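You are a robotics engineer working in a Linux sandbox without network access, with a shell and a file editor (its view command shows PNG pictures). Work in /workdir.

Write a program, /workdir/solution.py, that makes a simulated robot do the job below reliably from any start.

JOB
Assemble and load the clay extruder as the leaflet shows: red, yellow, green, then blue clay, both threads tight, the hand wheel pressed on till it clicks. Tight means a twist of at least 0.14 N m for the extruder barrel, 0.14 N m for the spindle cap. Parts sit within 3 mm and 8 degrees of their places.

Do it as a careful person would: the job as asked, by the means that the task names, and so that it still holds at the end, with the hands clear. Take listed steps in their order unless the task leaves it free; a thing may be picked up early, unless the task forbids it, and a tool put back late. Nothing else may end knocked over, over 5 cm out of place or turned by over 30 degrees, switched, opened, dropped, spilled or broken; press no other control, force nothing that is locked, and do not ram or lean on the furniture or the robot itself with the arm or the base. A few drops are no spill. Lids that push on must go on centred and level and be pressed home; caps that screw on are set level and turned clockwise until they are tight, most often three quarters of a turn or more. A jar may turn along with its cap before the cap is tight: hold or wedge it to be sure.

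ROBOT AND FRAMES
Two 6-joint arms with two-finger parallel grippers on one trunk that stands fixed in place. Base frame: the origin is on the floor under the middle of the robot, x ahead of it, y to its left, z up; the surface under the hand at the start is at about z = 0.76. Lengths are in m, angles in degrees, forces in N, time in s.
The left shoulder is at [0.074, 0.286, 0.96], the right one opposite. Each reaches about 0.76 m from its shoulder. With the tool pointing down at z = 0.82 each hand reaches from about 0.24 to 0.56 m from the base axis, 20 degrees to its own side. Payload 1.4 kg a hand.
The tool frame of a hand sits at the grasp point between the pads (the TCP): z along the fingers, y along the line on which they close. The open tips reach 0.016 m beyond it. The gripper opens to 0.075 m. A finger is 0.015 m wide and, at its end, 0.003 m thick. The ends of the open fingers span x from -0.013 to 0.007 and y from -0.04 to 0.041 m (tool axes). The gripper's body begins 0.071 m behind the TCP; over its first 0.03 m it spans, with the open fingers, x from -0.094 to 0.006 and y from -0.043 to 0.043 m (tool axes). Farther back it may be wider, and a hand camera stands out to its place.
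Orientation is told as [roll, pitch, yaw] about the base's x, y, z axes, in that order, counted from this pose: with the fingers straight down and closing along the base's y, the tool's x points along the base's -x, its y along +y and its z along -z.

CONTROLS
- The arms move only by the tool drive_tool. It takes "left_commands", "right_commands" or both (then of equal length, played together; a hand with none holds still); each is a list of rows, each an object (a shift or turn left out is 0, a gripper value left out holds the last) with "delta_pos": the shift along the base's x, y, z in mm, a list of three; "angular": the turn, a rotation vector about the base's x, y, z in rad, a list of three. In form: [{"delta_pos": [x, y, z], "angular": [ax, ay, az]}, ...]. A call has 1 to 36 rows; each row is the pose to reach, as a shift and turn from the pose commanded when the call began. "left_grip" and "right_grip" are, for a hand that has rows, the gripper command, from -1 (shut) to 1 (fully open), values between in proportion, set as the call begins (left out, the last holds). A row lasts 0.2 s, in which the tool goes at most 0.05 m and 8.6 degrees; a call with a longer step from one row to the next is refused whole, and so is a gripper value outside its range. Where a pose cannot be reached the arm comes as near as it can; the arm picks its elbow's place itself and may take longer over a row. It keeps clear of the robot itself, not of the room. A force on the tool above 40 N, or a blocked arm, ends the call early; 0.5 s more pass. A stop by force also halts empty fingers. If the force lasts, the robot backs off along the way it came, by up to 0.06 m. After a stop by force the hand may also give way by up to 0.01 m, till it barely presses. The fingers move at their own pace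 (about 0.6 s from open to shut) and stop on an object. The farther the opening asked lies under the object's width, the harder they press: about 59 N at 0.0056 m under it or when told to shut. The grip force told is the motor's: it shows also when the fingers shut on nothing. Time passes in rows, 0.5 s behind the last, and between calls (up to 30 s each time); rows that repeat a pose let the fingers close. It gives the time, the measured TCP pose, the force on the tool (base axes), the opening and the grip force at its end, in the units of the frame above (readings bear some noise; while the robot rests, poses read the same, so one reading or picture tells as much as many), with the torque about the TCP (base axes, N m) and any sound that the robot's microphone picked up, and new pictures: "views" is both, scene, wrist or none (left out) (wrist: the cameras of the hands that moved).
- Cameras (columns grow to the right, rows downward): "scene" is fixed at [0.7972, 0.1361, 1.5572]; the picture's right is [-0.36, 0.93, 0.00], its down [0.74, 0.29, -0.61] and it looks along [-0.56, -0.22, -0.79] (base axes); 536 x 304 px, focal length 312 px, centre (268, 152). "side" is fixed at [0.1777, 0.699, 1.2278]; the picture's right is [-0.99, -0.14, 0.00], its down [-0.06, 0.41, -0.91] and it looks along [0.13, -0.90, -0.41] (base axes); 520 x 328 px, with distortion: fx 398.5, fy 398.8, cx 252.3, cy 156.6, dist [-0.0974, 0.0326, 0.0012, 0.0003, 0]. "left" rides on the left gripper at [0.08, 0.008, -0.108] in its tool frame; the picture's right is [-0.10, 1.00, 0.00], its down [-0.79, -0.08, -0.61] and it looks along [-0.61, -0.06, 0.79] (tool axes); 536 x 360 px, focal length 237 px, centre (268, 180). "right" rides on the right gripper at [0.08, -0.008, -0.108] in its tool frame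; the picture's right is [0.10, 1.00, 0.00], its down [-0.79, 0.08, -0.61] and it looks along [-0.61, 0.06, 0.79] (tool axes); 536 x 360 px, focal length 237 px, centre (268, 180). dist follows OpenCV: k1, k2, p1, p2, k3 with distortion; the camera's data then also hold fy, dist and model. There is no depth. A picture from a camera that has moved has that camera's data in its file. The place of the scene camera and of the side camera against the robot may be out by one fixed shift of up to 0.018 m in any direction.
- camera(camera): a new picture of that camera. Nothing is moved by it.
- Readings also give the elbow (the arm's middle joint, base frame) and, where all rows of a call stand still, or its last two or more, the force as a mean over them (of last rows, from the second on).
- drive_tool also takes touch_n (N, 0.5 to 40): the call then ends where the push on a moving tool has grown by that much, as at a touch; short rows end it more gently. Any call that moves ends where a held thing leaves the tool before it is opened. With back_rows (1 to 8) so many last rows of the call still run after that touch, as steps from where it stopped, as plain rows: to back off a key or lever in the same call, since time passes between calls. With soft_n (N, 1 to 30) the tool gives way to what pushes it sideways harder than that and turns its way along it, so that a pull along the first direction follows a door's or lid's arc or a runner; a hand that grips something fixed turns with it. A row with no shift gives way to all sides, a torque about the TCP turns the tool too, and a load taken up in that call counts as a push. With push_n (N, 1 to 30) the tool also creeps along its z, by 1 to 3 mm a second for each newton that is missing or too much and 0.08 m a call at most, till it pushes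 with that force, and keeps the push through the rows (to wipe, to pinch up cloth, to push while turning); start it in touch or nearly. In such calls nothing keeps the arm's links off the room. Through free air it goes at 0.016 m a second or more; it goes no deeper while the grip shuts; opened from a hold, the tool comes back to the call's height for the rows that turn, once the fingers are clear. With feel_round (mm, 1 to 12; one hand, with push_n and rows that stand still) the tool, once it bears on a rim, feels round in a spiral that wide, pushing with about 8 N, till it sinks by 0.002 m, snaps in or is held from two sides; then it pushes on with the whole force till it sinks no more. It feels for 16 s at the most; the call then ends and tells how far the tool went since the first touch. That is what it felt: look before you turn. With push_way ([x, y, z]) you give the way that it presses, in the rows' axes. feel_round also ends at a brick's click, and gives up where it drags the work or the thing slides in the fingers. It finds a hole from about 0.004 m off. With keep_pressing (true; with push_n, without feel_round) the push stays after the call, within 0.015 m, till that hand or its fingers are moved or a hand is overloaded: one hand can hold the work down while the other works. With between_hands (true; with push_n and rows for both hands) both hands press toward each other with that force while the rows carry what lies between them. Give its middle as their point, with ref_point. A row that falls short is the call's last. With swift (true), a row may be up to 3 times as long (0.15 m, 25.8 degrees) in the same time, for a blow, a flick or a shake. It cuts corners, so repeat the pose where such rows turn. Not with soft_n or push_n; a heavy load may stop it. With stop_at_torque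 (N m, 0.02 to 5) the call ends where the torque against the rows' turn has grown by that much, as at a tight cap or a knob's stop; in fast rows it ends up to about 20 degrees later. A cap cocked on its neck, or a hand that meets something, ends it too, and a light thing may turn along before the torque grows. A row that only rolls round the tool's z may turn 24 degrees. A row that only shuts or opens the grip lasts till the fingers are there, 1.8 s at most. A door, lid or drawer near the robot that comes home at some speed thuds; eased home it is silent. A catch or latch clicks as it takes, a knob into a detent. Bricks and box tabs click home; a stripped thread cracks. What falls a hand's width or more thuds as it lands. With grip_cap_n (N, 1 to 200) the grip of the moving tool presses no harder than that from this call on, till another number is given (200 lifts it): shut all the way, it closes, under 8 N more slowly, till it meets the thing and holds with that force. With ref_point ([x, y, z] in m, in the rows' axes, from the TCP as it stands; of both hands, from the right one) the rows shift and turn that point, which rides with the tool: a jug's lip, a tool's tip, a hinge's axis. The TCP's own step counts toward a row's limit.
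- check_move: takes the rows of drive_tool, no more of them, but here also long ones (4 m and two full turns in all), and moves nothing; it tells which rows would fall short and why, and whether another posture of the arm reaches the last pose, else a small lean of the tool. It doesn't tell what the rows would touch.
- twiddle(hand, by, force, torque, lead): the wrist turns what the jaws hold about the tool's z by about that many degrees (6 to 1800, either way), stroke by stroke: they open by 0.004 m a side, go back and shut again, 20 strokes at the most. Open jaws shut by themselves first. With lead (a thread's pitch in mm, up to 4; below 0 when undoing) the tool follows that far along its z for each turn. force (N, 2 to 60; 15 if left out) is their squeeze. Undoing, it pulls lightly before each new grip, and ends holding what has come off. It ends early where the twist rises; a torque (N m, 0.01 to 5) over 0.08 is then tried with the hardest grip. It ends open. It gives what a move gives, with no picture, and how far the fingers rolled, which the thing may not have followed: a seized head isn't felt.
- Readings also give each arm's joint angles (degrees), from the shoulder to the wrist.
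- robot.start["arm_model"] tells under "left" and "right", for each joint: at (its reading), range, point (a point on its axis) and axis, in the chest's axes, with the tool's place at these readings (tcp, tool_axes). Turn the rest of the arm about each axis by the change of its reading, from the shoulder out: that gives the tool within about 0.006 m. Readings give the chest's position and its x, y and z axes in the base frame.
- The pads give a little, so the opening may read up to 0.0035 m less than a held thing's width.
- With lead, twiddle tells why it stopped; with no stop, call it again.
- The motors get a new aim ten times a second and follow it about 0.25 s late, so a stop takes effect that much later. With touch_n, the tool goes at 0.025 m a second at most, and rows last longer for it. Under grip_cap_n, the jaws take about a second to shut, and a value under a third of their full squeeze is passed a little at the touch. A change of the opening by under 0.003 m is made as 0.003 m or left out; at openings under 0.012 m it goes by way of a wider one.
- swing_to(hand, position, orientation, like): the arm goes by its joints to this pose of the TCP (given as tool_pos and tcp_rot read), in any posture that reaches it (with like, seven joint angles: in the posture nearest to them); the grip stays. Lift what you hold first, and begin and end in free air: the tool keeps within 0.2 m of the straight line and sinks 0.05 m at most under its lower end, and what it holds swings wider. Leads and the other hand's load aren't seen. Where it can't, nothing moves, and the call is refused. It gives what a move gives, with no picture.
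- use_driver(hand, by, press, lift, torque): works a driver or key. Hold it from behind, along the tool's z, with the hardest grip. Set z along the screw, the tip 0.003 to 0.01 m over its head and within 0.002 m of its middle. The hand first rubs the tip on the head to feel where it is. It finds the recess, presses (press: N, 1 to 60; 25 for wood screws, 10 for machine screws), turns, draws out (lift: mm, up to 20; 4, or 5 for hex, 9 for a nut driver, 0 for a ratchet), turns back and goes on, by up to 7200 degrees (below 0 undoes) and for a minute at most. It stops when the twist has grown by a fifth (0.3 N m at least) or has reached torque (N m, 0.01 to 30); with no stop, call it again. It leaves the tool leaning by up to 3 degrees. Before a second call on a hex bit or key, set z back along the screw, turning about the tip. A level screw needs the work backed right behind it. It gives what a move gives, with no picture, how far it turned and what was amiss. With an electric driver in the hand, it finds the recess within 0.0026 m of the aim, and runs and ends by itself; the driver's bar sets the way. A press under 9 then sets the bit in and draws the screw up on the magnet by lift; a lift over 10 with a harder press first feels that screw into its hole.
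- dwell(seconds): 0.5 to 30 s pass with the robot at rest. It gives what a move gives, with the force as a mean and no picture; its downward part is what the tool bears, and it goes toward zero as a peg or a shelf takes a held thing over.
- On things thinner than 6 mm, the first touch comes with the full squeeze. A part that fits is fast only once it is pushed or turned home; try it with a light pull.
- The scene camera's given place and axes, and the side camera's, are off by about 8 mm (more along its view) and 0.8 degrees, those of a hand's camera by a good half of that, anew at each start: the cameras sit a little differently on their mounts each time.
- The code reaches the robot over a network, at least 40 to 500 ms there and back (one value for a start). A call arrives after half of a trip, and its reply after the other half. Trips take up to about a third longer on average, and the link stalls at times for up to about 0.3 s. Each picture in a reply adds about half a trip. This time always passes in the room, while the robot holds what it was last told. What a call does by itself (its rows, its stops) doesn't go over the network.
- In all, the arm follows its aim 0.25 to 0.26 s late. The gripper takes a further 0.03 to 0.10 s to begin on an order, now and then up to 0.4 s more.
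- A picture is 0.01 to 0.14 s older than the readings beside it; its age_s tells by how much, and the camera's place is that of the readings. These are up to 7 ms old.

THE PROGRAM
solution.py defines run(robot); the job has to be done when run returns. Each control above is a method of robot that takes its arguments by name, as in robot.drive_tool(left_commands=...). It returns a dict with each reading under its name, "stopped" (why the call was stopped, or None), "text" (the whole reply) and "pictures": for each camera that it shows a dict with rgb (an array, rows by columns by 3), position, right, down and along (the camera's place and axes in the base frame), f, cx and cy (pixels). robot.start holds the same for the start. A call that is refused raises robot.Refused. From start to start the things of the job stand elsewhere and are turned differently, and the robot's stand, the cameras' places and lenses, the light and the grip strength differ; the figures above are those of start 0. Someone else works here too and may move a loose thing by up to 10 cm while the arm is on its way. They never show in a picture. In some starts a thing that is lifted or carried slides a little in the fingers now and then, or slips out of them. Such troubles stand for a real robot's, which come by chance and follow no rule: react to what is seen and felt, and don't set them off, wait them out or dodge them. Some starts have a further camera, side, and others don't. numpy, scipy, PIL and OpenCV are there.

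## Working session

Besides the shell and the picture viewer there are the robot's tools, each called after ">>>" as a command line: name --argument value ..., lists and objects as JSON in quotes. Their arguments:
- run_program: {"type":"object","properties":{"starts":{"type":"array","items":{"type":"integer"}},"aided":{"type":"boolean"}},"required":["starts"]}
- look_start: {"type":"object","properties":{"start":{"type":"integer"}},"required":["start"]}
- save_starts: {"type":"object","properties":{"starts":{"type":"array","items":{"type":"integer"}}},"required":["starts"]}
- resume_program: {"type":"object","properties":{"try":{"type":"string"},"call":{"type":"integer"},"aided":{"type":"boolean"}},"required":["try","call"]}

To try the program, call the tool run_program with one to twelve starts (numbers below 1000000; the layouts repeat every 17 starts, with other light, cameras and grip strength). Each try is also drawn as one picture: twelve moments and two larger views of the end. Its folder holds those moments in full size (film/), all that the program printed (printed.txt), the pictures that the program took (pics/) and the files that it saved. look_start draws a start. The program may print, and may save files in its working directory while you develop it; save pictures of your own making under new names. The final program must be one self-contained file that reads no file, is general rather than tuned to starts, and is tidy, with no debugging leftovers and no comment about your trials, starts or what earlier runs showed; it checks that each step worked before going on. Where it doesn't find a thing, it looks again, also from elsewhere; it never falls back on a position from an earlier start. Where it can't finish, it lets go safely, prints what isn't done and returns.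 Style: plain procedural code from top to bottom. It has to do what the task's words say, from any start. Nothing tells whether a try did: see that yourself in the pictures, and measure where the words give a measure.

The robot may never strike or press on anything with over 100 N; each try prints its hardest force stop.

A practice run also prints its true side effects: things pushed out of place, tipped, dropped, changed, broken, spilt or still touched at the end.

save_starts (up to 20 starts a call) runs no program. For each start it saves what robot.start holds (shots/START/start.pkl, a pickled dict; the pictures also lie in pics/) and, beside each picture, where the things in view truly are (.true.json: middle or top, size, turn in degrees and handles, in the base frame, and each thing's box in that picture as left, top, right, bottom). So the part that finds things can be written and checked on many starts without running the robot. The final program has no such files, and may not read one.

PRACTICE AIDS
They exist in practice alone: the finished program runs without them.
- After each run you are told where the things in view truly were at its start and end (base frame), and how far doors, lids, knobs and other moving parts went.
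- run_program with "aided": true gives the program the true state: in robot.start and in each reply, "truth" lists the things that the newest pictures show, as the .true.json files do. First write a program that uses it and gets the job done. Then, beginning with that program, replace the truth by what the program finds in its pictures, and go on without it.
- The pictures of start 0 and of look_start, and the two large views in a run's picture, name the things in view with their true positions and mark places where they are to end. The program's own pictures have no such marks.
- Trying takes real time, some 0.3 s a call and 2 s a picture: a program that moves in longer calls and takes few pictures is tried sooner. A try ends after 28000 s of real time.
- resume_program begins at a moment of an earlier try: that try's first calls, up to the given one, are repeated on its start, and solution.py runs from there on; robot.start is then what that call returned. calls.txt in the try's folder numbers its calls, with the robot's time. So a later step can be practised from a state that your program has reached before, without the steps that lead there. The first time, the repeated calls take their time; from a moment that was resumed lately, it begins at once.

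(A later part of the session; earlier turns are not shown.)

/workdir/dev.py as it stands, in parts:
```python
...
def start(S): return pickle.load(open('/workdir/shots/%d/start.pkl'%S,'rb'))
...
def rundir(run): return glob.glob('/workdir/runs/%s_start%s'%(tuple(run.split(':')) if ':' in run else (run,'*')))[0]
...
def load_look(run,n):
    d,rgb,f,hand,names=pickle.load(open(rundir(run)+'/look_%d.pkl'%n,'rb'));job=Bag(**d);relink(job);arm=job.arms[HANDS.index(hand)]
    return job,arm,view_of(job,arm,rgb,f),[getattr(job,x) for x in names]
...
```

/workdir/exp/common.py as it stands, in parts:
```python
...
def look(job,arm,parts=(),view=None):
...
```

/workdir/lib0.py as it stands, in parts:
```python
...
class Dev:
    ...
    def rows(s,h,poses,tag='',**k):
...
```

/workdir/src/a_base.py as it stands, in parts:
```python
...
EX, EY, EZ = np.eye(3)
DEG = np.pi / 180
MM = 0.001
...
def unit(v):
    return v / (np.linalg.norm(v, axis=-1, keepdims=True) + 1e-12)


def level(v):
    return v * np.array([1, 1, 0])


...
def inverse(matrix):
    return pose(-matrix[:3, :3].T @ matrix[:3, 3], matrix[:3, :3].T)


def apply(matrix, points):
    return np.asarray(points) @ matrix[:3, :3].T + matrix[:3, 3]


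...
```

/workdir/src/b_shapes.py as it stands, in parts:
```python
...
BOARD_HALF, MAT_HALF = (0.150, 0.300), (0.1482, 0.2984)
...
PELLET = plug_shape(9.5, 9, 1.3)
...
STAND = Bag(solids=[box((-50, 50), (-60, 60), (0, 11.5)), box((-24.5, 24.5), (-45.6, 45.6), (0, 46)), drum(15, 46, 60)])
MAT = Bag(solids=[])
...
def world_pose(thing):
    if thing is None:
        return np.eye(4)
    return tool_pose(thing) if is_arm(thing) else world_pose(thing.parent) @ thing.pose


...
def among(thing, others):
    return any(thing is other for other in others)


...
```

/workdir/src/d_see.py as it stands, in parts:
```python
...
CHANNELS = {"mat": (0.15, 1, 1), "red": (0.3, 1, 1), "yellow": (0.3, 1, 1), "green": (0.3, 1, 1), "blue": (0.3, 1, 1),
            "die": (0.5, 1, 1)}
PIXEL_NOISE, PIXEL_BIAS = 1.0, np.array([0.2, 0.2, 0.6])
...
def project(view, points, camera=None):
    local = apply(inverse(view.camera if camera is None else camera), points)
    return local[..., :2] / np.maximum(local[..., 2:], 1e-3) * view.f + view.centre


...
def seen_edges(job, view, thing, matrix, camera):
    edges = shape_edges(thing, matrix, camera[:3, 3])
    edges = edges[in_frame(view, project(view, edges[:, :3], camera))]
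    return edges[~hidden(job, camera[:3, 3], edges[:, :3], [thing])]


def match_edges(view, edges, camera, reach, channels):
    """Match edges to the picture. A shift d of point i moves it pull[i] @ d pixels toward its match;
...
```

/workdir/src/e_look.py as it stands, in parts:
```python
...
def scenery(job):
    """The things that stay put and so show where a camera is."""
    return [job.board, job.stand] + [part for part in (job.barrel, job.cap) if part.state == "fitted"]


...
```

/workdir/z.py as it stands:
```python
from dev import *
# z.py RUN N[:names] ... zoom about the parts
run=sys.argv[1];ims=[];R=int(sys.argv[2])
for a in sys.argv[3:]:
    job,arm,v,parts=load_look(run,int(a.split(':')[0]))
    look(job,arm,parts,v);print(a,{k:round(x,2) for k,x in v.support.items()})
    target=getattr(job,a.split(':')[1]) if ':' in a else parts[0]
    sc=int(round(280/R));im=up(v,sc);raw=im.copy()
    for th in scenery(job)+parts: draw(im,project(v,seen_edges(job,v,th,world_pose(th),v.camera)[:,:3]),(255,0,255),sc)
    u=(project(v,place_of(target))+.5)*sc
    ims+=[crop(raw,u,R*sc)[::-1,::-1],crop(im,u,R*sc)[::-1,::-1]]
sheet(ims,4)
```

>>> resume_program --try "017_start10" --call 344 --aided true

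```text
start 10: the program ran to its end; ended at 766 s after 110 calls; force stops 0; side effects: none; picture: runs/018_start10/film.png
truly, at the start (base frame, m): brass die middle [0.332, -0.037, 0.774], turned 174.0 degrees; clay pellet middle [0.436, -0.088, 0.778], turned 75.0 degrees; clay pellet middle [0.342, 0.085, 0.778], turned 78.0 degrees; clay pellet middle [0.303, 0.038, 0.778], turned 2.0 degrees; clay pellet middle [0.335, 0.146, 0.778], turned -7.0 degrees; piston middle [0.362, 0.293, 0.776], turned 60.0 degrees; extruder barrel middle [0.416, 0.244, 0.788], turned 92.0 degrees; spindle cap middle [0.512, -0.156, 0.783], turned 75.0 degrees; hand wheel middle [0.351, -0.278, 0.782], turned -65.0 degrees; extruder board middle [0.42, 0.01, 0.764], turned -90.0 degrees; extruder stand middle [0.47, 0.01, 0.799], turned -90.0 degrees; extruder leaflet middle [0.7, -0.003, 0.893], turned -86.0 degrees
truly, at the end (base frame, m): brass die middle [0.471, 0.008, 0.829], turned -170.0 degrees; clay pellet middle [0.471, 0.007, 0.844], turned 48.0 degrees; clay pellet middle [0.471, 0.008, 0.862], turned 88.0 degrees; clay pellet middle [0.471, 0.008, 0.88], turned 17.0 degrees; clay pellet middle [0.471, 0.007, 0.898], turned -12.0 degrees; piston middle [0.471, 0.007, 0.914], turned 24.0 degrees; extruder barrel middle [0.471, 0.008, 0.869], turned -153.0 degrees; spindle cap middle [0.514, -0.157, 0.783], turned 60.0 degrees; hand wheel middle [0.351, -0.279, 0.782], turned -65.0 degrees; extruder stand middle [0.471, 0.008, 0.799], turned -91.0 degrees; extruder board middle [0.421, 0.009, 0.764], turned -90.0 degrees; extruder leaflet middle [0.7, -0.003, 0.893], turned -86.0 degrees; burnt clay offcut middle [0.76, -0.29, 0.766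], turned -90.0 degrees; burnt clay offcut middle [0.74, -0.326, 0.764], turned -38.0 degrees
stand': 0.75, 'barrel': 0.72, 'piston': 0.87} [ 0.4  0.3 -0.1  0.   0.   0.1] [array([ 0.5,  0.7, -0.1])] 0.1s
  look 436 right {'mat': 0.8, 'stand': 0.84, 'barrel': 0.76, 'piston': 0.8} [ 0.  -0.1  0.1 -0.  -0.  -0. ] [array([ 0.1, -0. ,  0.1])] 0.1s
align piston 8.54 [-2.14 -0.58  0.  ] 0.8
  look 439 left {'mat': 0.92, 'stand': 0.77, 'barrel': 0.73, 'piston': 0.84} [ 0.3  0.3  0.1  0.  -0.   0.1] [array([0.4, 0.5, 0.1])] 0.1s
  look 440 right {'mat': 0.81, 'stand': 0.85, 'barrel': 0.75, 'piston': 0.82} [-0.  -0.   0.1 -0.  -0.  -0. ] [array([ 0.1, -0.1,  0. ])] 0.1s
align piston 8.27 [-0.82 -0.5   0.  ] 0.55
  look 445 left {'mat': 0.92, 'stand': 0.79, 'barrel': 0.73, 'piston': 0.82} [-0.4 -0.7  0.  -0.   0.  -0.1] [array([-0.7, -0.9, -0. ])] 0.1s
  look 446 right {'mat': 0.8, 'stand': 0.86, 'barrel': 0.74, 'piston': 0.83} [-0.  -0.   0.1 -0.  -0.  -0. ] [array([-0.1,  0.1,  0.1])] 0.1s
align piston 8.29 [ 0.36  0.79 -0.  ] 0.11
  look 448 left {'mat': 0.93, 'stand': 0.77, 'barrel': 0.71, 'piston': 0.78} [ 0.1 -0.   0.1 -0.  -0.   0. ] [array([0.1, 0.1, 0.3])] 0.1s
  look 449 right {'mat': 0.82, 'stand': 0.85, 'barrel': 0.73, 'piston': 0.83} [ 0.  -0.   0.1 -0.  -0.  -0. ] [array([ 0.1, -0. ,  0.1])] 0.1s
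align piston 8.51 [-0.07  0.46 -0.  ] 0.49
[{'name': 'piston', 'centre': [0.471, 0.007, 0.937], 'size': [0.02, 0.02, 0.014], 'yaw': 24.0, 'tilt': 0, 'foot_top_z': [0.93, 0.944]}] [([0.471, 0.008, 0.869], 0, -153.0)] [0.4713 0.0072 0.9394]
== checkpoint 449 aligned t=758
aligned q [-35.6  33.4 -19.8 -44.6   0.1   0.8] F [-5.0, 2.4, -1.7] T [-0.06, 0.01, 0.0] w 0.0182 tcp [0.4669 0.0103 0.9527] hd -35.5
low q [-35.6  34.4 -19.6 -44.7  -0.1   0.7] F [-0.8, 0.9, 1.5] T [0.01, 0.04, 0.02] w 0.0182 tcp [0.4661 0.0105 0.9433] hd -35.7
[0.4704 0.0075 0.9229]
  look 451 right {'mat': 0.82, 'stand': 0.85, 'barrel': 0.74, 'piston': 0.68} [-0.1 -0.1  0.2 -0.  -0.  -0. ] [array([ 0.3, -0.1,  0.2])] 0.1s
[[0.471, 0.007, 0.844], [0.471, 0.008, 0.862], [0.471, 0.008, 0.88], [0.471, 0.008, 0.898], [0.471, 0.007, 0.927], [0.471, 0.008, 0.869]]
  look 454 right {'mat': 0.79, 'stand': 0.84, 'barrel': 0.69, 'piston': 0.76} [ 0.1 -0.  -0.2 -0.   0.  -0. ] [array([-0. ,  0.2,  1.9])] 1.1s
[('clay pellet', [0.471, 0.007, 0.844], 0), ('clay pellet', [0.471, 0.008, 0.862], 0), ('clay pellet', [0.471, 0.008, 0.88], 0), ('clay pellet', [0.471, 0.007, 0.898], 0), ('piston', [0.471, 0.007, 0.914], 0), ('extruder barrel', [0.471, 0.008, 0.869], 0)]
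== checkpoint 454 piston in t=765
```

```bash
cd /workdir && grep -E "align|centre|width|low" runs/018*/printed.txt | cut -c1-200; head -8 runs/018*/printed.txt | cut -c1-200;  python z.py 018 130 346:barrel 348:barrel 350:barrel 353:barrel 355:barrel 357:barrel
```

```text
width 0.0186 6.8
align green 36.9 [-3.2  -2.93 -0.  ] 0.18
align green 7.08 [-0.14  0.44  0.  ] 1.34
[{'name': 'clay pellet', 'centre': [0.472, 0.007, 0.937], 'size': [0.019, 0.019, 0.018], 'yaw': 12.0, 'tilt': 1, 'foot_top_z': [0.928, 0.947]}] [([0.471, 0.008, 0.869], 0, -153.0)] [0.4716 0.0074 0.94
== checkpoint 379 aligned t=664
aligned q [-35.2  33.4 -20.1 -44.4  -1.    1.1] F [-0.3, 1.2, -0.7] T [-0.04, 0.01, 0.01] w 0.0186 tcp [0.467  0.0109 0.9533] hd -35.8
low q [-35.   34.6 -20.1 -44.2  -1.2   1.1] F [-3.2, 1.8, -0.6] T [-0.06, -0.07, 0.03] w 0.0186 tcp [0.4671 0.012  0.9435] hd -35.8
width 0.0186 6.0
align blue 37.53 [ 1.21  1.16 -0.  ] 0.51
align blue 8.67 [-0.21  0.37 -0.  ] 0.7
[{'name': 'clay pellet', 'centre': [0.472, 0.007, 0.939], 'size': [0.019, 0.019, 0.018], 'yaw': -13.0, 'tilt': 1, 'foot_top_z': [0.93, 0.948]}] [([0.471, 0.008, 0.869], 0, -153.0)] [0.4716 0.0072 0.94
== checkpoint 408 aligned t=707
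aligned q [-35.5  32.8 -19.4 -44.9   0.4   1. ] F [-3.4, 1.2, -2.5] T [-0.04, -0.03, 0.05] w 0.0186 tcp [0.4668 0.0105 0.9555] hd -35.4
low q [-35.5  34.2 -19.4 -44.9   0.3   1. ] F [-1.8, 1.8, -1.0] T [-0.06, -0.01, 0.06] w 0.0186 tcp [0.4664 0.0107 0.943 ] hd -35.4
width 0.0186 16.3
align piston 36.65 [-0.17  0.71 -0.  ] 0.24
align piston 8.25 [-1.1  -0.34 -0.  ] 0.57
align piston 8.54 [-2.14 -0.58  0.  ] 0.8
align piston 8.27 [-0.82 -0.5   0.  ] 0.55
align piston 8.29 [ 0.36  0.79 -0.  ] 0.11
align piston 8.51 [-0.07  0.46 -0.  ] 0.49
[{'name': 'piston', 'centre': [0.471, 0.007, 0.937], 'size': [0.02, 0.02, 0.014], 'yaw': 24.0, 'tilt': 0, 'foot_top_z': [0.93, 0.944]}] [([0.471, 0.008, 0.869], 0, -153.0)] [0.4713 0.0072 0.9394]
== checkpoint 449 aligned t=758
aligned q [-35.6  33.4 -19.8 -44.6   0.1   0.8] F [-5.0, 2.4, -1.7] T [-0.06, 0.01, 0.0] w 0.0182 tcp [0.4669 0.0103 0.9527] hd -35.5
low q [-35.6  34.4 -19.6 -44.7  -0.1   0.7] F [-0.8, 0.9, 1.5] T [0.01, 0.04, 0.02] w 0.0182 tcp [0.4661 0.0105 0.9433] hd -35.7
  look 346 left {'mat': 0.92, 'stand': 0.75, 'barrel': 0.57} [ 0.7  1.   1.1 -0.3  0.1 -0.3] [] 0.1s
  look 348 left {'mat': 0.78, 'stand': 0.64, 'barrel': 0.57} [ 2.5 -2.6  0.9 -0.1  0.  -0.1] [] 0.1s
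  look 350 left {'mat': 0.94, 'stand': 0.86, 'barrel': 0.67} [-0.9  1.5  0.8  0.2  0.2  0.2] [] 0.1s
  look 353 right {'mat': 0.48, 'stand': 0.67, 'barrel': 0.63} [-1.6 -3.4  1.7 -0.4  0.3 -0.1] [] 0.1s
  look 355 right {'mat': 0.68, 'stand': 0.75, 'barrel': 0.58} [-0.6  0.5  0.1 -0.1  0.2  0.3] [] 0.1s
  look 357 right {'mat': 0.93, 'stand': 0.88, 'barrel': 0.63} [-0.   0.3 -0.3 -0.1  0.   0.1] [] 0.1s
== checkpoint 358 seen t=632
left 29.999999999999996 [-47.8339  18.1934  43.3472 -92.3593   1.426    3.6283] 2.936432999156966 0.33008954700000004
346:barrel {'mat': np.float64(0.92), 'stand': np.float64(0.75), 'barrel': np.float64(0.57)}
348:barrel {'mat': np.float64(0.77), 'stand': np.float64(0.64), 'barrel': np.float64(0.57)}
350:barrel {'mat': np.float64(0.94), 'stand': np.float64(0.85), 'barrel': np.float64(0.67)}
353:barrel {'mat': np.float64(0.48), 'stand': np.float64(0.67), 'barrel': np.float64(0.63)}
355:barrel {'mat': np.float64(0.68), 'stand': np.float64(0.77), 'barrel': np.float64(0.57)}
357:barrel {'mat': np.float64(0.93), 'stand': np.float64(0.88), 'barrel': np.float64(0.63)}
```

View /workdir/v/a.png

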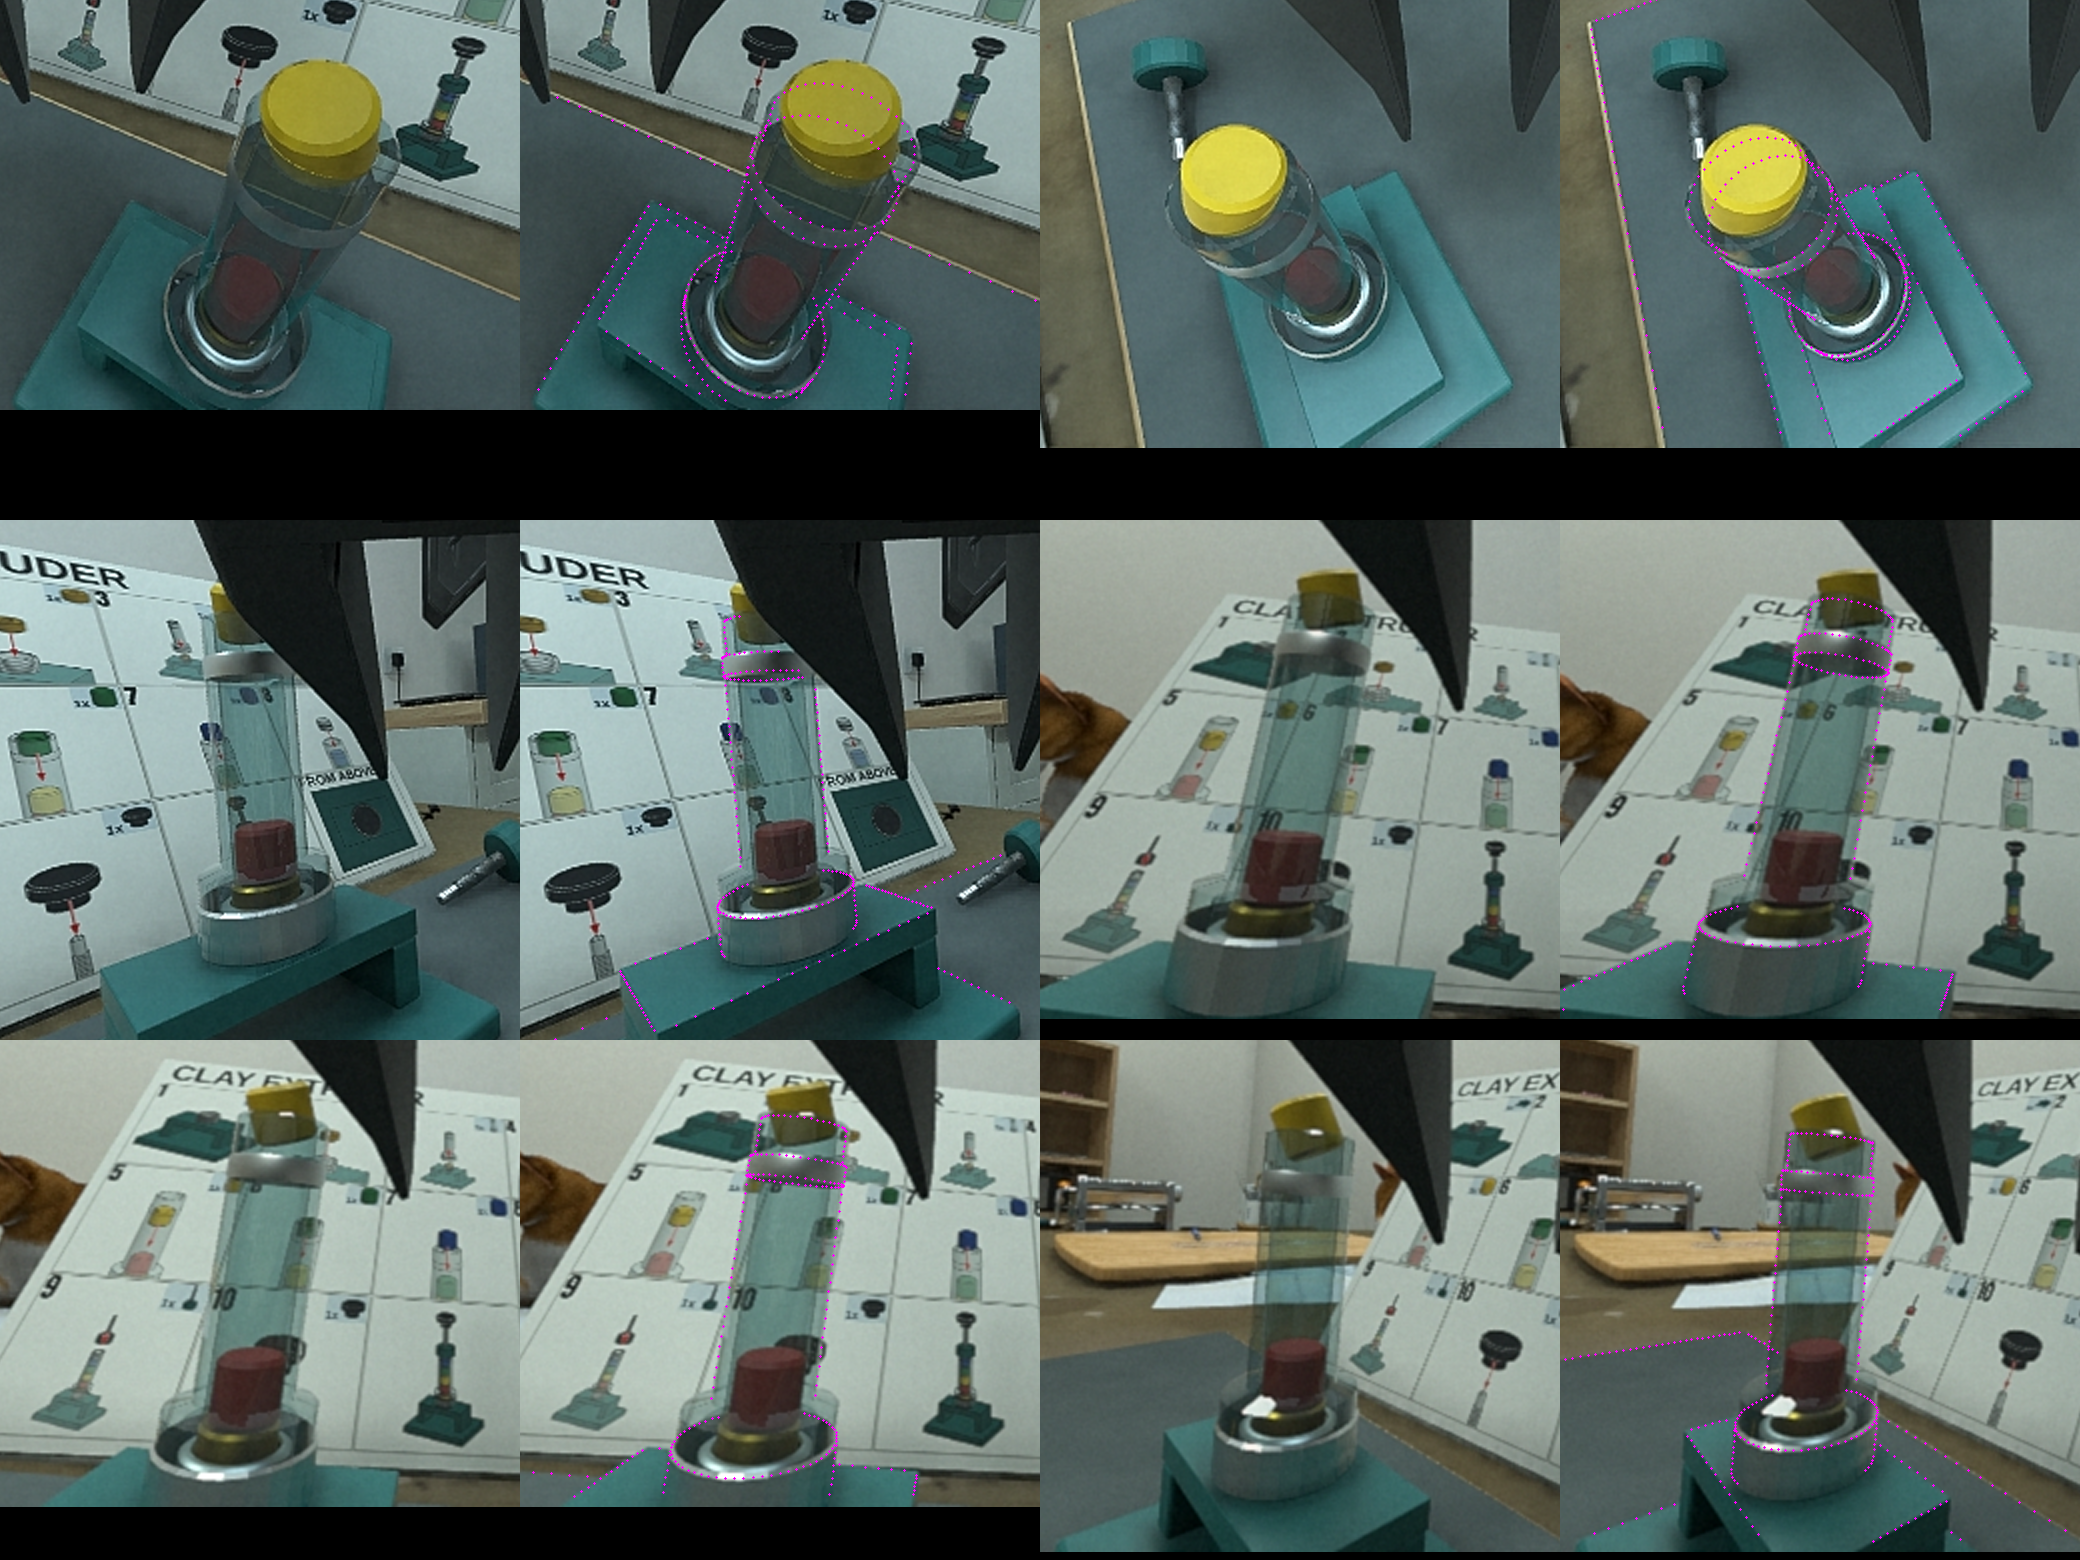

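```bash
cd /workdir && cat > ba.py <<'EOF'
from dev import *
import scipy.sparse as sp
def groups(thing,m,M):
    P=apply(inverse(M),m.points);keys=[];dirs=[]
    for p in P:
        r=np.hypot(*p[:2]);z=round(p[2]/MM,1)
        if thing.shape is MAT or (thing.shape is STAND and z<50):
            X,Y={0:(.05,.06),11:(.0496,.06)}.get(z,(.0245,.0456)) if thing.shape is STAND else MAT_HALF
            if abs(abs(p[0])-X)<abs(abs(p[1])-Y): keys.append([((thing.name,z,'x'),EX*np.sign(p[0])),((thing.name,z,'z'),EZ)])
            else: keys.append([((thing.name,z,'y'),EY*np.sign(p[1])),((thing.name,z,'z'),EZ)])
        else:
            name='pellet' if thing.shape is PELLET else thing.name
            ring=thing.shape is STAND or any(abs(o[:,1]-p[2]).min()<1e-6 and abs(o[abs(o[:,1]-p[2])<1e-6,0]-r).min()<1e-6 for o in thing.shape.outlines)
            r=round(r/MM,1)
            keys.append([((name,(r,z),'r'),unit(level(p))@M[:3,:3].T),((name,(r,z),'z'),M[:3,2])] if ring else [((name,(r,'line'),'r'),unit(level(p))@M[:3,:3].T)])
    return keys
def bundle(views,priors={},intr=True,default=1.0):
    idx={};rows=[];cols=[];vals=[];b=[];w=[];sig={};cnt={}
    def col(k,s):
        if k not in idx: idx[k]=len(idx);sig[k]=priors.get(k,s)
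        cnt[k]=cnt.get(k,0)+1
        return idx[k]
    for vi,(job,arm,v,parts,tag) in enumerate(views):
        cam=v.camera
        for th in scenery(job)+[p for p in parts if not among(p,scenery(job))]:
            M=world_pose(th);m=match_edges(v,seen_edges(job,v,th,M,cam),cam,2,CHANNELS.get(th.name,(1,1,1)))
            if m.support<.35: continue
            u=project(v,m.points)-v.centre;n=m.bias[:,:2]/PIXEL_BIAS[:2]
            for i,ks in enumerate(groups(th,m,M)):
                if m.weights[i]<.3: continue
                r=len(b);b.append(m.offsets[i]);w.append(m.weights[i]);pl=m.pull[i]
                def add(k,s,x): rows.append(r);cols.append(col(k,s));vals.append(x)
                for j,x in enumerate(np.r_[pl*MM,np.cross(m.points[i]-cam[:3,3],pl)*DEG]):add(('cam',vi,j),3 if j<3 else 1,-x)
                for j,x in enumerate(np.r_[pl*MM,np.cross(m.points[i]-M[:3,3],pl)*DEG]):
                    if th.name=='mat': continue
                    if th.name=='stand' or th.state=='fitted':
                        if j in(0,1) or (j==5 and th.name=='stand'): add(('stand pose',tag,j),1,x)
                        if th.name!='stand' and j==2: add(('fit z',th.name,j),.2,x)
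                    else: add(('cam',vi,th.name,j),2,x)
                for k,d in ks: add(k,default,pl@d*MM)
                if intr:
                    add(('lens',tag+arm.name,'f%'),1.5,n[i]@u[i]*.01);add(('lens',tag+arm.name,'cx'),1,n[i,0]);add(('lens',tag+arm.name,'cy'),1,n[i,1])
                    add(('lens',tag+arm.name,'k1%'),1,n[i]@u[i]*(u[i]@u[i])/v.f**2*.01)
    A=sp.csr_matrix((vals,(rows,cols)));b=np.array(b);w=np.array(w);P=np.diag([1/sig[k]**2 for k in idx]);x=np.zeros(len(idx))
    for s in (1,.7,.5,.4,.3,.3,.3):
        t=w/(1+((b-A@x)/s)**2)**1.5/.5**2;H=(A.T@sp.diags(t)@A).toarray()+P;x=np.linalg.solve(H,A.T@(t*b))
    C=np.sqrt(np.diag(np.linalg.inv(H)));print('median res',np.median(abs(b)),np.median(abs(b-A@x)))
    res=abs(b-A@x);Ac=A.tocsc()
    for k in sorted((k for k in idx if k[0]!='cam'),key=str): print(k,'%.2f +- %.2f'%(x[idx[k]],C[idx[k]]),cnt[k],'res %.2f'%np.median(res[Ac[:,idx[k]].nonzero()[0]]))
def load(run,ns=None):
    out=[]
    for n in ns or sorted(int(f.split('_')[-1][:-4]) for f in glob.glob(rundir(run)+'/look_*.pkl')):
        job,arm,v,parts=load_look(run,n);look(job,arm,parts,v);out.append((job,arm,v,parts,run))
    return out
if __name__=='__main__':
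    bundle(load('018'),{('mat',0.0,'z'):.05,('mat',-0.0,'z'):.05,('stand',0.0,'x'):.1,('stand',0.0,'y'):.1,('stand',0.0,'z'):.1})
EOF
python ba.py
```

```text
median res 0.33842040888419817 0.14704167792457856
('barrel', (np.float64(13.2), 'line'), 'r') 0.31 +- 0.05 379 res 0.65
('barrel', (np.float64(13.2), np.float64(54.0)), 'r') 0.31 +- 0.08 436 res 0.26
('barrel', (np.float64(13.2), np.float64(54.0)), 'z') 1.11 +- 0.25 436 res 0.26
('barrel', (np.float64(14.2), 'line'), 'r') 0.06 +- 0.02 1500 res 0.24
('barrel', (np.float64(14.6), 'line'), 'r') 0.18 +- 0.04 192 res 0.16
('barrel', (np.float64(14.6), np.float64(36.0)), 'r') -0.21 +- 0.05 734 res 0.21
('barrel', (np.float64(14.6), np.float64(36.0)), 'z') -0.87 +- 0.23 734 res 0.21
('barrel', (np.float64(14.6), np.float64(42.0)), 'r') -0.47 +- 0.03 1267 res 0.21
('barrel', (np.float64(14.6), np.float64(42.0)), 'z') 0.29 +- 0.23 1267 res 0.21
('barrel', (np.float64(22.0), 'line'), 'r') 0.34 +- 0.04 432 res 0.25
('barrel', (np.float64(22.0), np.float64(-39.0)), 'r') 0.31 +- 0.03 1689 res 0.22
('barrel', (np.float64(22.0), np.float64(-39.0)), 'z') -0.48 +- 0.21 1689 res 0.22
('barrel', (np.float64(22.0), np.float64(-53.0)), 'r') 0.04 +- 0.07 372 res 0.19
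('barrel', (np.float64(22.0), np.float64(-53.0)), 'z') -0.94 +- 0.26 372 res 0.19
('fit z', 'barrel', 2) -0.04 +- 0.18 7001 res 0.24
('fit z', 'blue', 2) -0.00 +- 0.20 8 res 0.14
('fit z', 'green', 2) 0.01 +- 0.18 30 res 0.32
('fit z', 'piston', 2) -0.05 +- 0.18 52 res 0.14
('lens', '018left', 'cx') 0.59 +- 0.21 6421 res 0.15
('lens', '018left', 'cy') 0.43 +- 0.26 6421 res 0.15
('lens', '018left', 'f%') -0.23 +- 0.11 6421 res 0.15
('lens', '018left', 'k1%') -0.09 +- 0.08 6421 res 0.15
('lens', '018right', 'cx') 1.13 +- 0.36 8472 res 0.15
('lens', '018right', 'cy') 0.92 +- 0.54 8472 res 0.15
('lens', '018right', 'f%') -0.81 +- 0.14 8472 res 0.15
('lens', '018right', 'k1%') -0.28 +- 0.19 8472 res 0.15
('mat', np.float64(0.0), 'x') -0.63 +- 0.16 1865 res 0.07
('mat', np.float64(0.0), 'y') 1.12 +- 0.35 1972 res 0.10
('mat', np.float64(0.0), 'z') -0.05 +- 0.05 3837 res 0.09
('pellet', (np.float64(8.2), np.float64(-9.0)), 'r') -0.49 +- 0.40 116 res 0.15
('pellet', (np.float64(8.2), np.float64(-9.0)), 'z') 0.17 +- 0.39 116 res 0.15
('pellet', (np.float64(8.2), np.float64(9.0)), 'r') -0.25 +- 0.31 91 res 0.08
('pellet', (np.float64(8.2), np.float64(9.0)), 'z') 0.38 +- 0.33 91 res 0.08
('pellet', (np.float64(9.5), 'line'), 'r') 0.01 +- 0.06 129 res 0.16
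('pellet', (np.float64(9.5), np.float64(-7.7)), 'r') -0.05 +- 0.11 86 res 0.10
('pellet', (np.float64(9.5), np.float64(-7.7)), 'z') 0.28 +- 0.33 86 res 0.10
('pellet', (np.float64(9.5), np.float64(7.7)), 'r') 0.05 +- 0.14 44 res 0.15
('pellet', (np.float64(9.5), np.float64(7.7)), 'z') -0.01 +- 0.36 44 res 0.15
('piston', (np.float64(10.0), np.float64(-1.5)), 'r') -0.28 +- 0.13 170 res 0.08
('piston', (np.float64(10.0), np.float64(-1.5)), 'z') 0.06 +- 0.26 170 res 0.08
('piston', (np.float64(10.0), np.float64(1.5)), 'r') -0.31 +- 0.13 140 res 0.11
('piston', (np.float64(10.0), np.float64(1.5)), 'z') -0.26 +- 0.26 140 res 0.11
('piston', (np.float64(8.6), np.float64(-7.0)), 'r') -0.16 +- 0.32 138 res 0.17
('piston', (np.float64(8.6), np.float64(-7.0)), 'z') -0.15 +- 0.31 138 res 0.17
('piston', (np.float64(8.6), np.float64(7.0)), 'r') 0.27 +- 0.35 99 res 0.14
('piston', (np.float64(8.6), np.float64(7.0)), 'z') -0.02 +- 0.32 99 res 0.14
('piston', (np.float64(9.8), 'line'), 'r') -0.12 +- 0.09 78 res 0.14
('piston', (np.float64(9.8), np.float64(-5.8)), 'r') -0.08 +- 0.16 70 res 0.18
('piston', (np.float64(9.8), np.float64(-5.8)), 'z') -0.18 +- 0.34 70 res 0.18
('piston', (np.float64(9.8), np.float64(5.8)), 'r') -0.28 +- 0.27 26 res 0.19
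('piston', (np.float64(9.8), np.float64(5.8)), 'z') 0.41 +- 0.46 26 res 0.19
('stand pose', '018', 0) 0.35 +- 0.09 9959 res 0.20
('stand pose', '018', 1) -0.09 +- 0.14 9959 res 0.20
('stand pose', '018', 5) 0.14 +- 0.04 2868 res 0.13
('stand', np.float64(0.0), 'x') 0.12 +- 0.07 315 res 0.17
('stand', np.float64(0.0), 'y') -0.08 +- 0.09 149 res 0.09
('stand', np.float64(0.0), 'z') 0.23 +- 0.08 464 res 0.14
('stand', np.float64(11.0), 'x') 0.06 +- 0.10 499 res 0.16
('stand', np.float64(11.0), 'y') 0.22 +- 0.12 233 res 0.13
('stand', np.float64(11.0), 'z') -0.45 +- 0.14 732 res 0.15
('stand', np.float64(45.9), 'x') 0.22 +- 0.04 729 res 0.27
('stand', np.float64(45.9), 'y') -0.03 +- 0.06 943 res 0.08
('stand', np.float64(45.9), 'z') 0.09 +- 0.10 1672 res 0.12
```

```bash
cd /workdir && cat > t21.py <<'EOF'
from ba import *
PR={('mat',0.0,'z'):.05,('mat',-0.0,'z'):.05,('stand',0.0,'x'):.1,('stand',0.0,'y'):.1,('stand',0.0,'z'):.1}
V=load('010')+load('013')+load('017')+load('018')
print({a.name:v.f for j,a,v,p,t in V})
bundle(V,PR)
EOF
python t21.py | sed 's/np.float64//g' | grep -E "lens|mat|stand|median|left|barrel|die"; python - <<'EOF'
import pickle
for S in range(6):
    s=pickle.load(open('/workdir/shots/%d/start.pkl'%S,'rb'))
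    print({k:(p['f'],p['cx'],p['cy'],p.get('dist')) for k,p in s['pictures'].items()})
EOF
```

```text
{'left': 237.1, 'right': 237.1}
median res 0.3185005632935928 0.1467343222247473
('barrel', ((13.2), 'line'), 'r') 0.31 +- 0.04 581 res 0.65
('barrel', ((13.2), (54.0)), 'r') 0.36 +- 0.06 915 res 0.28
('barrel', ((13.2), (54.0)), 'z') 1.22 +- 0.21 915 res 0.28
('barrel', ((14.2), 'line'), 'r') 0.02 +- 0.02 2693 res 0.24
('barrel', ((14.6), 'line'), 'r') 0.15 +- 0.03 288 res 0.21
('barrel', ((14.6), (36.0)), 'r') -0.22 +- 0.04 1249 res 0.23
('barrel', ((14.6), (36.0)), 'z') -0.59 +- 0.20 1249 res 0.23
('barrel', ((14.6), (42.0)), 'r') -0.45 +- 0.02 2047 res 0.23
('barrel', ((14.6), (42.0)), 'z') 0.57 +- 0.20 2047 res 0.23
('barrel', ((21.2), (-54.0)), 'r') 0.56 +- 0.13 410 res 0.36
('barrel', ((21.2), (-54.0)), 'z') -0.25 +- 0.19 410 res 0.36
('barrel', ((22.0), 'line'), 'r') 0.29 +- 0.03 868 res 0.25
('barrel', ((22.0), (-39.0)), 'r') 0.35 +- 0.02 3582 res 0.23
('barrel', ((22.0), (-39.0)), 'z') -0.11 +- 0.18 3582 res 0.23
('barrel', ((22.0), (-53.0)), 'r') 0.07 +- 0.05 554 res 0.19
('barrel', ((22.0), (-53.0)), 'z') -0.56 +- 0.22 554 res 0.19
('die', ((11.0), 'line'), 'r') -0.31 +- 0.08 48 res 0.10
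('die', ((11.0), (-4.3)), 'r') -0.32 +- 0.19 49 res 0.08
('die', ((11.0), (-4.3)), 'z') -0.26 +- 0.46 49 res 0.08
('die', ((11.0), (4.3)), 'r') -0.24 +- 0.17 30 res 0.11
('die', ((11.0), (4.3)), 'z') 0.27 +- 0.47 30 res 0.11
('die', ((3.7), (5.5)), 'r') -0.06 +- 0.06 85 res 0.07
('die', ((3.7), (5.5)), 'z') 0.13 +- 0.40 85 res 0.07
('die', ((9.8), (-5.5)), 'r') -0.26 +- 0.43 70 res 0.11
('die', ((9.8), (-5.5)), 'z') -0.14 +- 0.49 70 res 0.11
('die', ((9.8), (5.5)), 'r') -0.00 +- 0.43 53 res 0.05
('die', ((9.8), (5.5)), 'z') 0.12 +- 0.48 53 res 0.05
('fit z', 'barrel', 2) -0.06 +- 0.17 10368 res 0.24
('lens', '010left', 'cx') 0.46 +- 0.28 2834 res 0.11
('lens', '010left', 'cy') 0.50 +- 0.43 2834 res 0.11
('lens', '010left', 'f%') -0.14 +- 0.16 2834 res 0.11
('lens', '010left', 'k1%') -0.25 +- 0.13 2834 res 0.11
('lens', '010right', 'cx') -0.18 +- 0.37 1829 res 0.12
('lens', '010right', 'cy') 0.14 +- 0.62 1829 res 0.12
('lens', '010right', 'f%') -0.70 +- 0.21 1829 res 0.12
('lens', '010right', 'k1%') 0.09 +- 0.18 1829 res 0.12
('lens', '013left', 'cx') 0.24 +- 0.56 2045 res 0.21
('lens', '013left', 'cy') 0.92 +- 0.63 2045 res 0.21
('lens', '013left', 'f%') -0.99 +- 0.38 2045 res 0.21
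('lens', '013left', 'k1%') 0.42 +- 0.22 2045 res 0.21
('lens', '013right', 'cx') 0.41 +- 0.46 2945 res 0.13
('lens', '013right', 'cy') -0.31 +- 0.67 2945 res 0.13
('lens', '013right', 'f%') -0.84 +- 0.22 2945 res 0.13
('lens', '013right', 'k1%') 0.36 +- 0.21 2945 res 0.13
('lens', '017left', 'cx') -0.24 +- 0.33 3693 res 0.15
('lens', '017left', 'cy') 0.44 +- 0.49 3693 res 0.15
('lens', '017left', 'f%') -0.72 +- 0.21 3693 res 0.15
('lens', '017left', 'k1%') 0.00 +- 0.13 3693 res 0.15
('lens', '017right', 'cx') -0.52 +- 0.45 3369 res 0.15
('lens', '017right', 'cy') -0.11 +- 0.60 3369 res 0.15
('lens', '017right', 'f%') 0.31 +- 0.28 3369 res 0.15
('lens', '017right', 'k1%') 0.23 +- 0.20 3369 res 0.15
('lens', '018left', 'cx') 0.58 +- 0.20 6421 res 0.15
('lens', '018left', 'cy') 0.54 +- 0.24 6421 res 0.15
('lens', '018left', 'f%') -0.19 +- 0.10 6421 res 0.15
('lens', '018left', 'k1%') -0.16 +- 0.07 6421 res 0.15
('lens', '018right', 'cx') 0.47 +- 0.33 8472 res 0.16
('lens', '018right', 'cy') 0.94 +- 0.50 8472 res 0.16
('lens', '018right', 'f%') -0.74 +- 0.14 8472 res 0.16
('lens', '018right', 'k1%') -0.51 +- 0.18 8472 res 0.16
('mat', (0.0), 'x') -0.58 +- 0.13 4183 res 0.07
('mat', (0.0), 'y') 1.28 +- 0.28 4541 res 0.10
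('mat', (0.0), 'z') -0.11 +- 0.05 8724 res 0.09
('stand pose', '010', 0) 0.80 +- 0.11 2652 res 0.18
('stand pose', '010', 1) -0.37 +- 0.25 2652 res 0.18
('stand pose', '010', 5) -0.05 +- 0.05 2652 res 0.18
('stand pose', '013', 0) 1.13 +- 0.20 836 res 0.09
('stand pose', '013', 1) -0.54 +- 0.35 836 res 0.09
('stand pose', '013', 5) -0.18 +- 0.09 836 res 0.09
('stand pose', '017', 0) 0.35 +- 0.10 4692 res 0.21
('stand pose', '017', 1) 0.63 +- 0.25 4692 res 0.21
('stand pose', '017', 5) 0.11 +- 0.06 1258 res 0.15
('stand pose', '018', 0) 0.11 +- 0.08 9959 res 0.21
('stand pose', '018', 1) -0.11 +- 0.13 9959 res 0.21
('stand pose', '018', 5) 0.16 +- 0.04 2868 res 0.14
('stand', ((11.6), (60.0)), 'r') -0.14 +- 0.04 549 res 0.34
('stand', ((11.6), (60.0)), 'z') -0.06 +- 0.09 549 res 0.34
('stand', ((14.8), (60.0)), 'r') 0.24 +- 0.06 364 res 0.27
('stand', ((14.8), (60.0)), 'z') -0.14 +- 0.11 364 res 0.27
('stand', (0.0), 'x') -0.04 +- 0.05 750 res 0.18
('stand', (0.0), 'y') -0.13 +- 0.07 406 res 0.11
('stand', (0.0), 'z') 0.39 +- 0.07 1156 res 0.14
('stand', (11.0), 'x') 0.12 +- 0.07 785 res 0.18
('stand', (11.0), 'y') 0.09 +- 0.09 541 res 0.15
('stand', (11.0), 'z') -0.07 +- 0.09 1326 res 0.16
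('stand', (45.9), 'x') 0.06 +- 0.03 1946 res 0.18
('stand', (45.9), 'y') -0.01 +- 0.04 2273 res 0.09
('stand', (45.9), 'z') 0.22 +- 0.08 4219 res 0.12
{'scene': (311.6, 268.0, 152.0, None), 'right': (237.1, 268.0, 180.0, None), 'left': (237.1, 268.0, 180.0, None), 'side': (398.5, 252.3, 156.6, array([-0.0974,  0.0326,  0.0012,  0.0003,  0.    ]))}
{'scene': (417.6, 268.0, 152.0, None), 'right': (237.1, 268.0, 180.0, None), 'left': (237.1, 268.0, 180.0, None), 'side': (414.7, 252.3, 156.6, array([-0.0974,  0.0326,  0.0012,  0.0003,  0.    ]))}
{'scene': (365.0, 268.0, 152.0, None), 'right': (237.1, 268.0, 180.0, None), 'left': (237.1, 268.0, 180.0, None), 'side': (414.7, 252.3, 156.6, array([-0.0974,  0.0326,  0.0012,  0.0003,  0.    ]))}
{'scene': (360.6, 268.0, 152.0, None), 'right': (237.1, 268.0, 180.0, None), 'left': (237.1, 268.0, 180.0, None), 'side': (404.7, 252.3, 156.6, array([-0.0974,  0.0326,  0.0012,  0.0003,  0.    ]))}
{'scene': (417.6, 268.0, 152.0, None), 'right': (237.1, 268.0, 180.0, None), 'left': (237.1, 268.0, 180.0, None), 'side': (406.2, 252.3, 156.6, array([-0.0974,  0.0326,  0.0012,  0.0003,  0.    ]))}
{'scene': (319.8, 268.0, 152.0, None), 'right': (237.1, 268.0, 180.0, None), 'left': (237.1, 268.0, 180.0, None), 'side': (414.7, 252.3, 156.6, array([-0.0974,  0.0326,  0.0012,  0.0003,  0.    ]))}
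```

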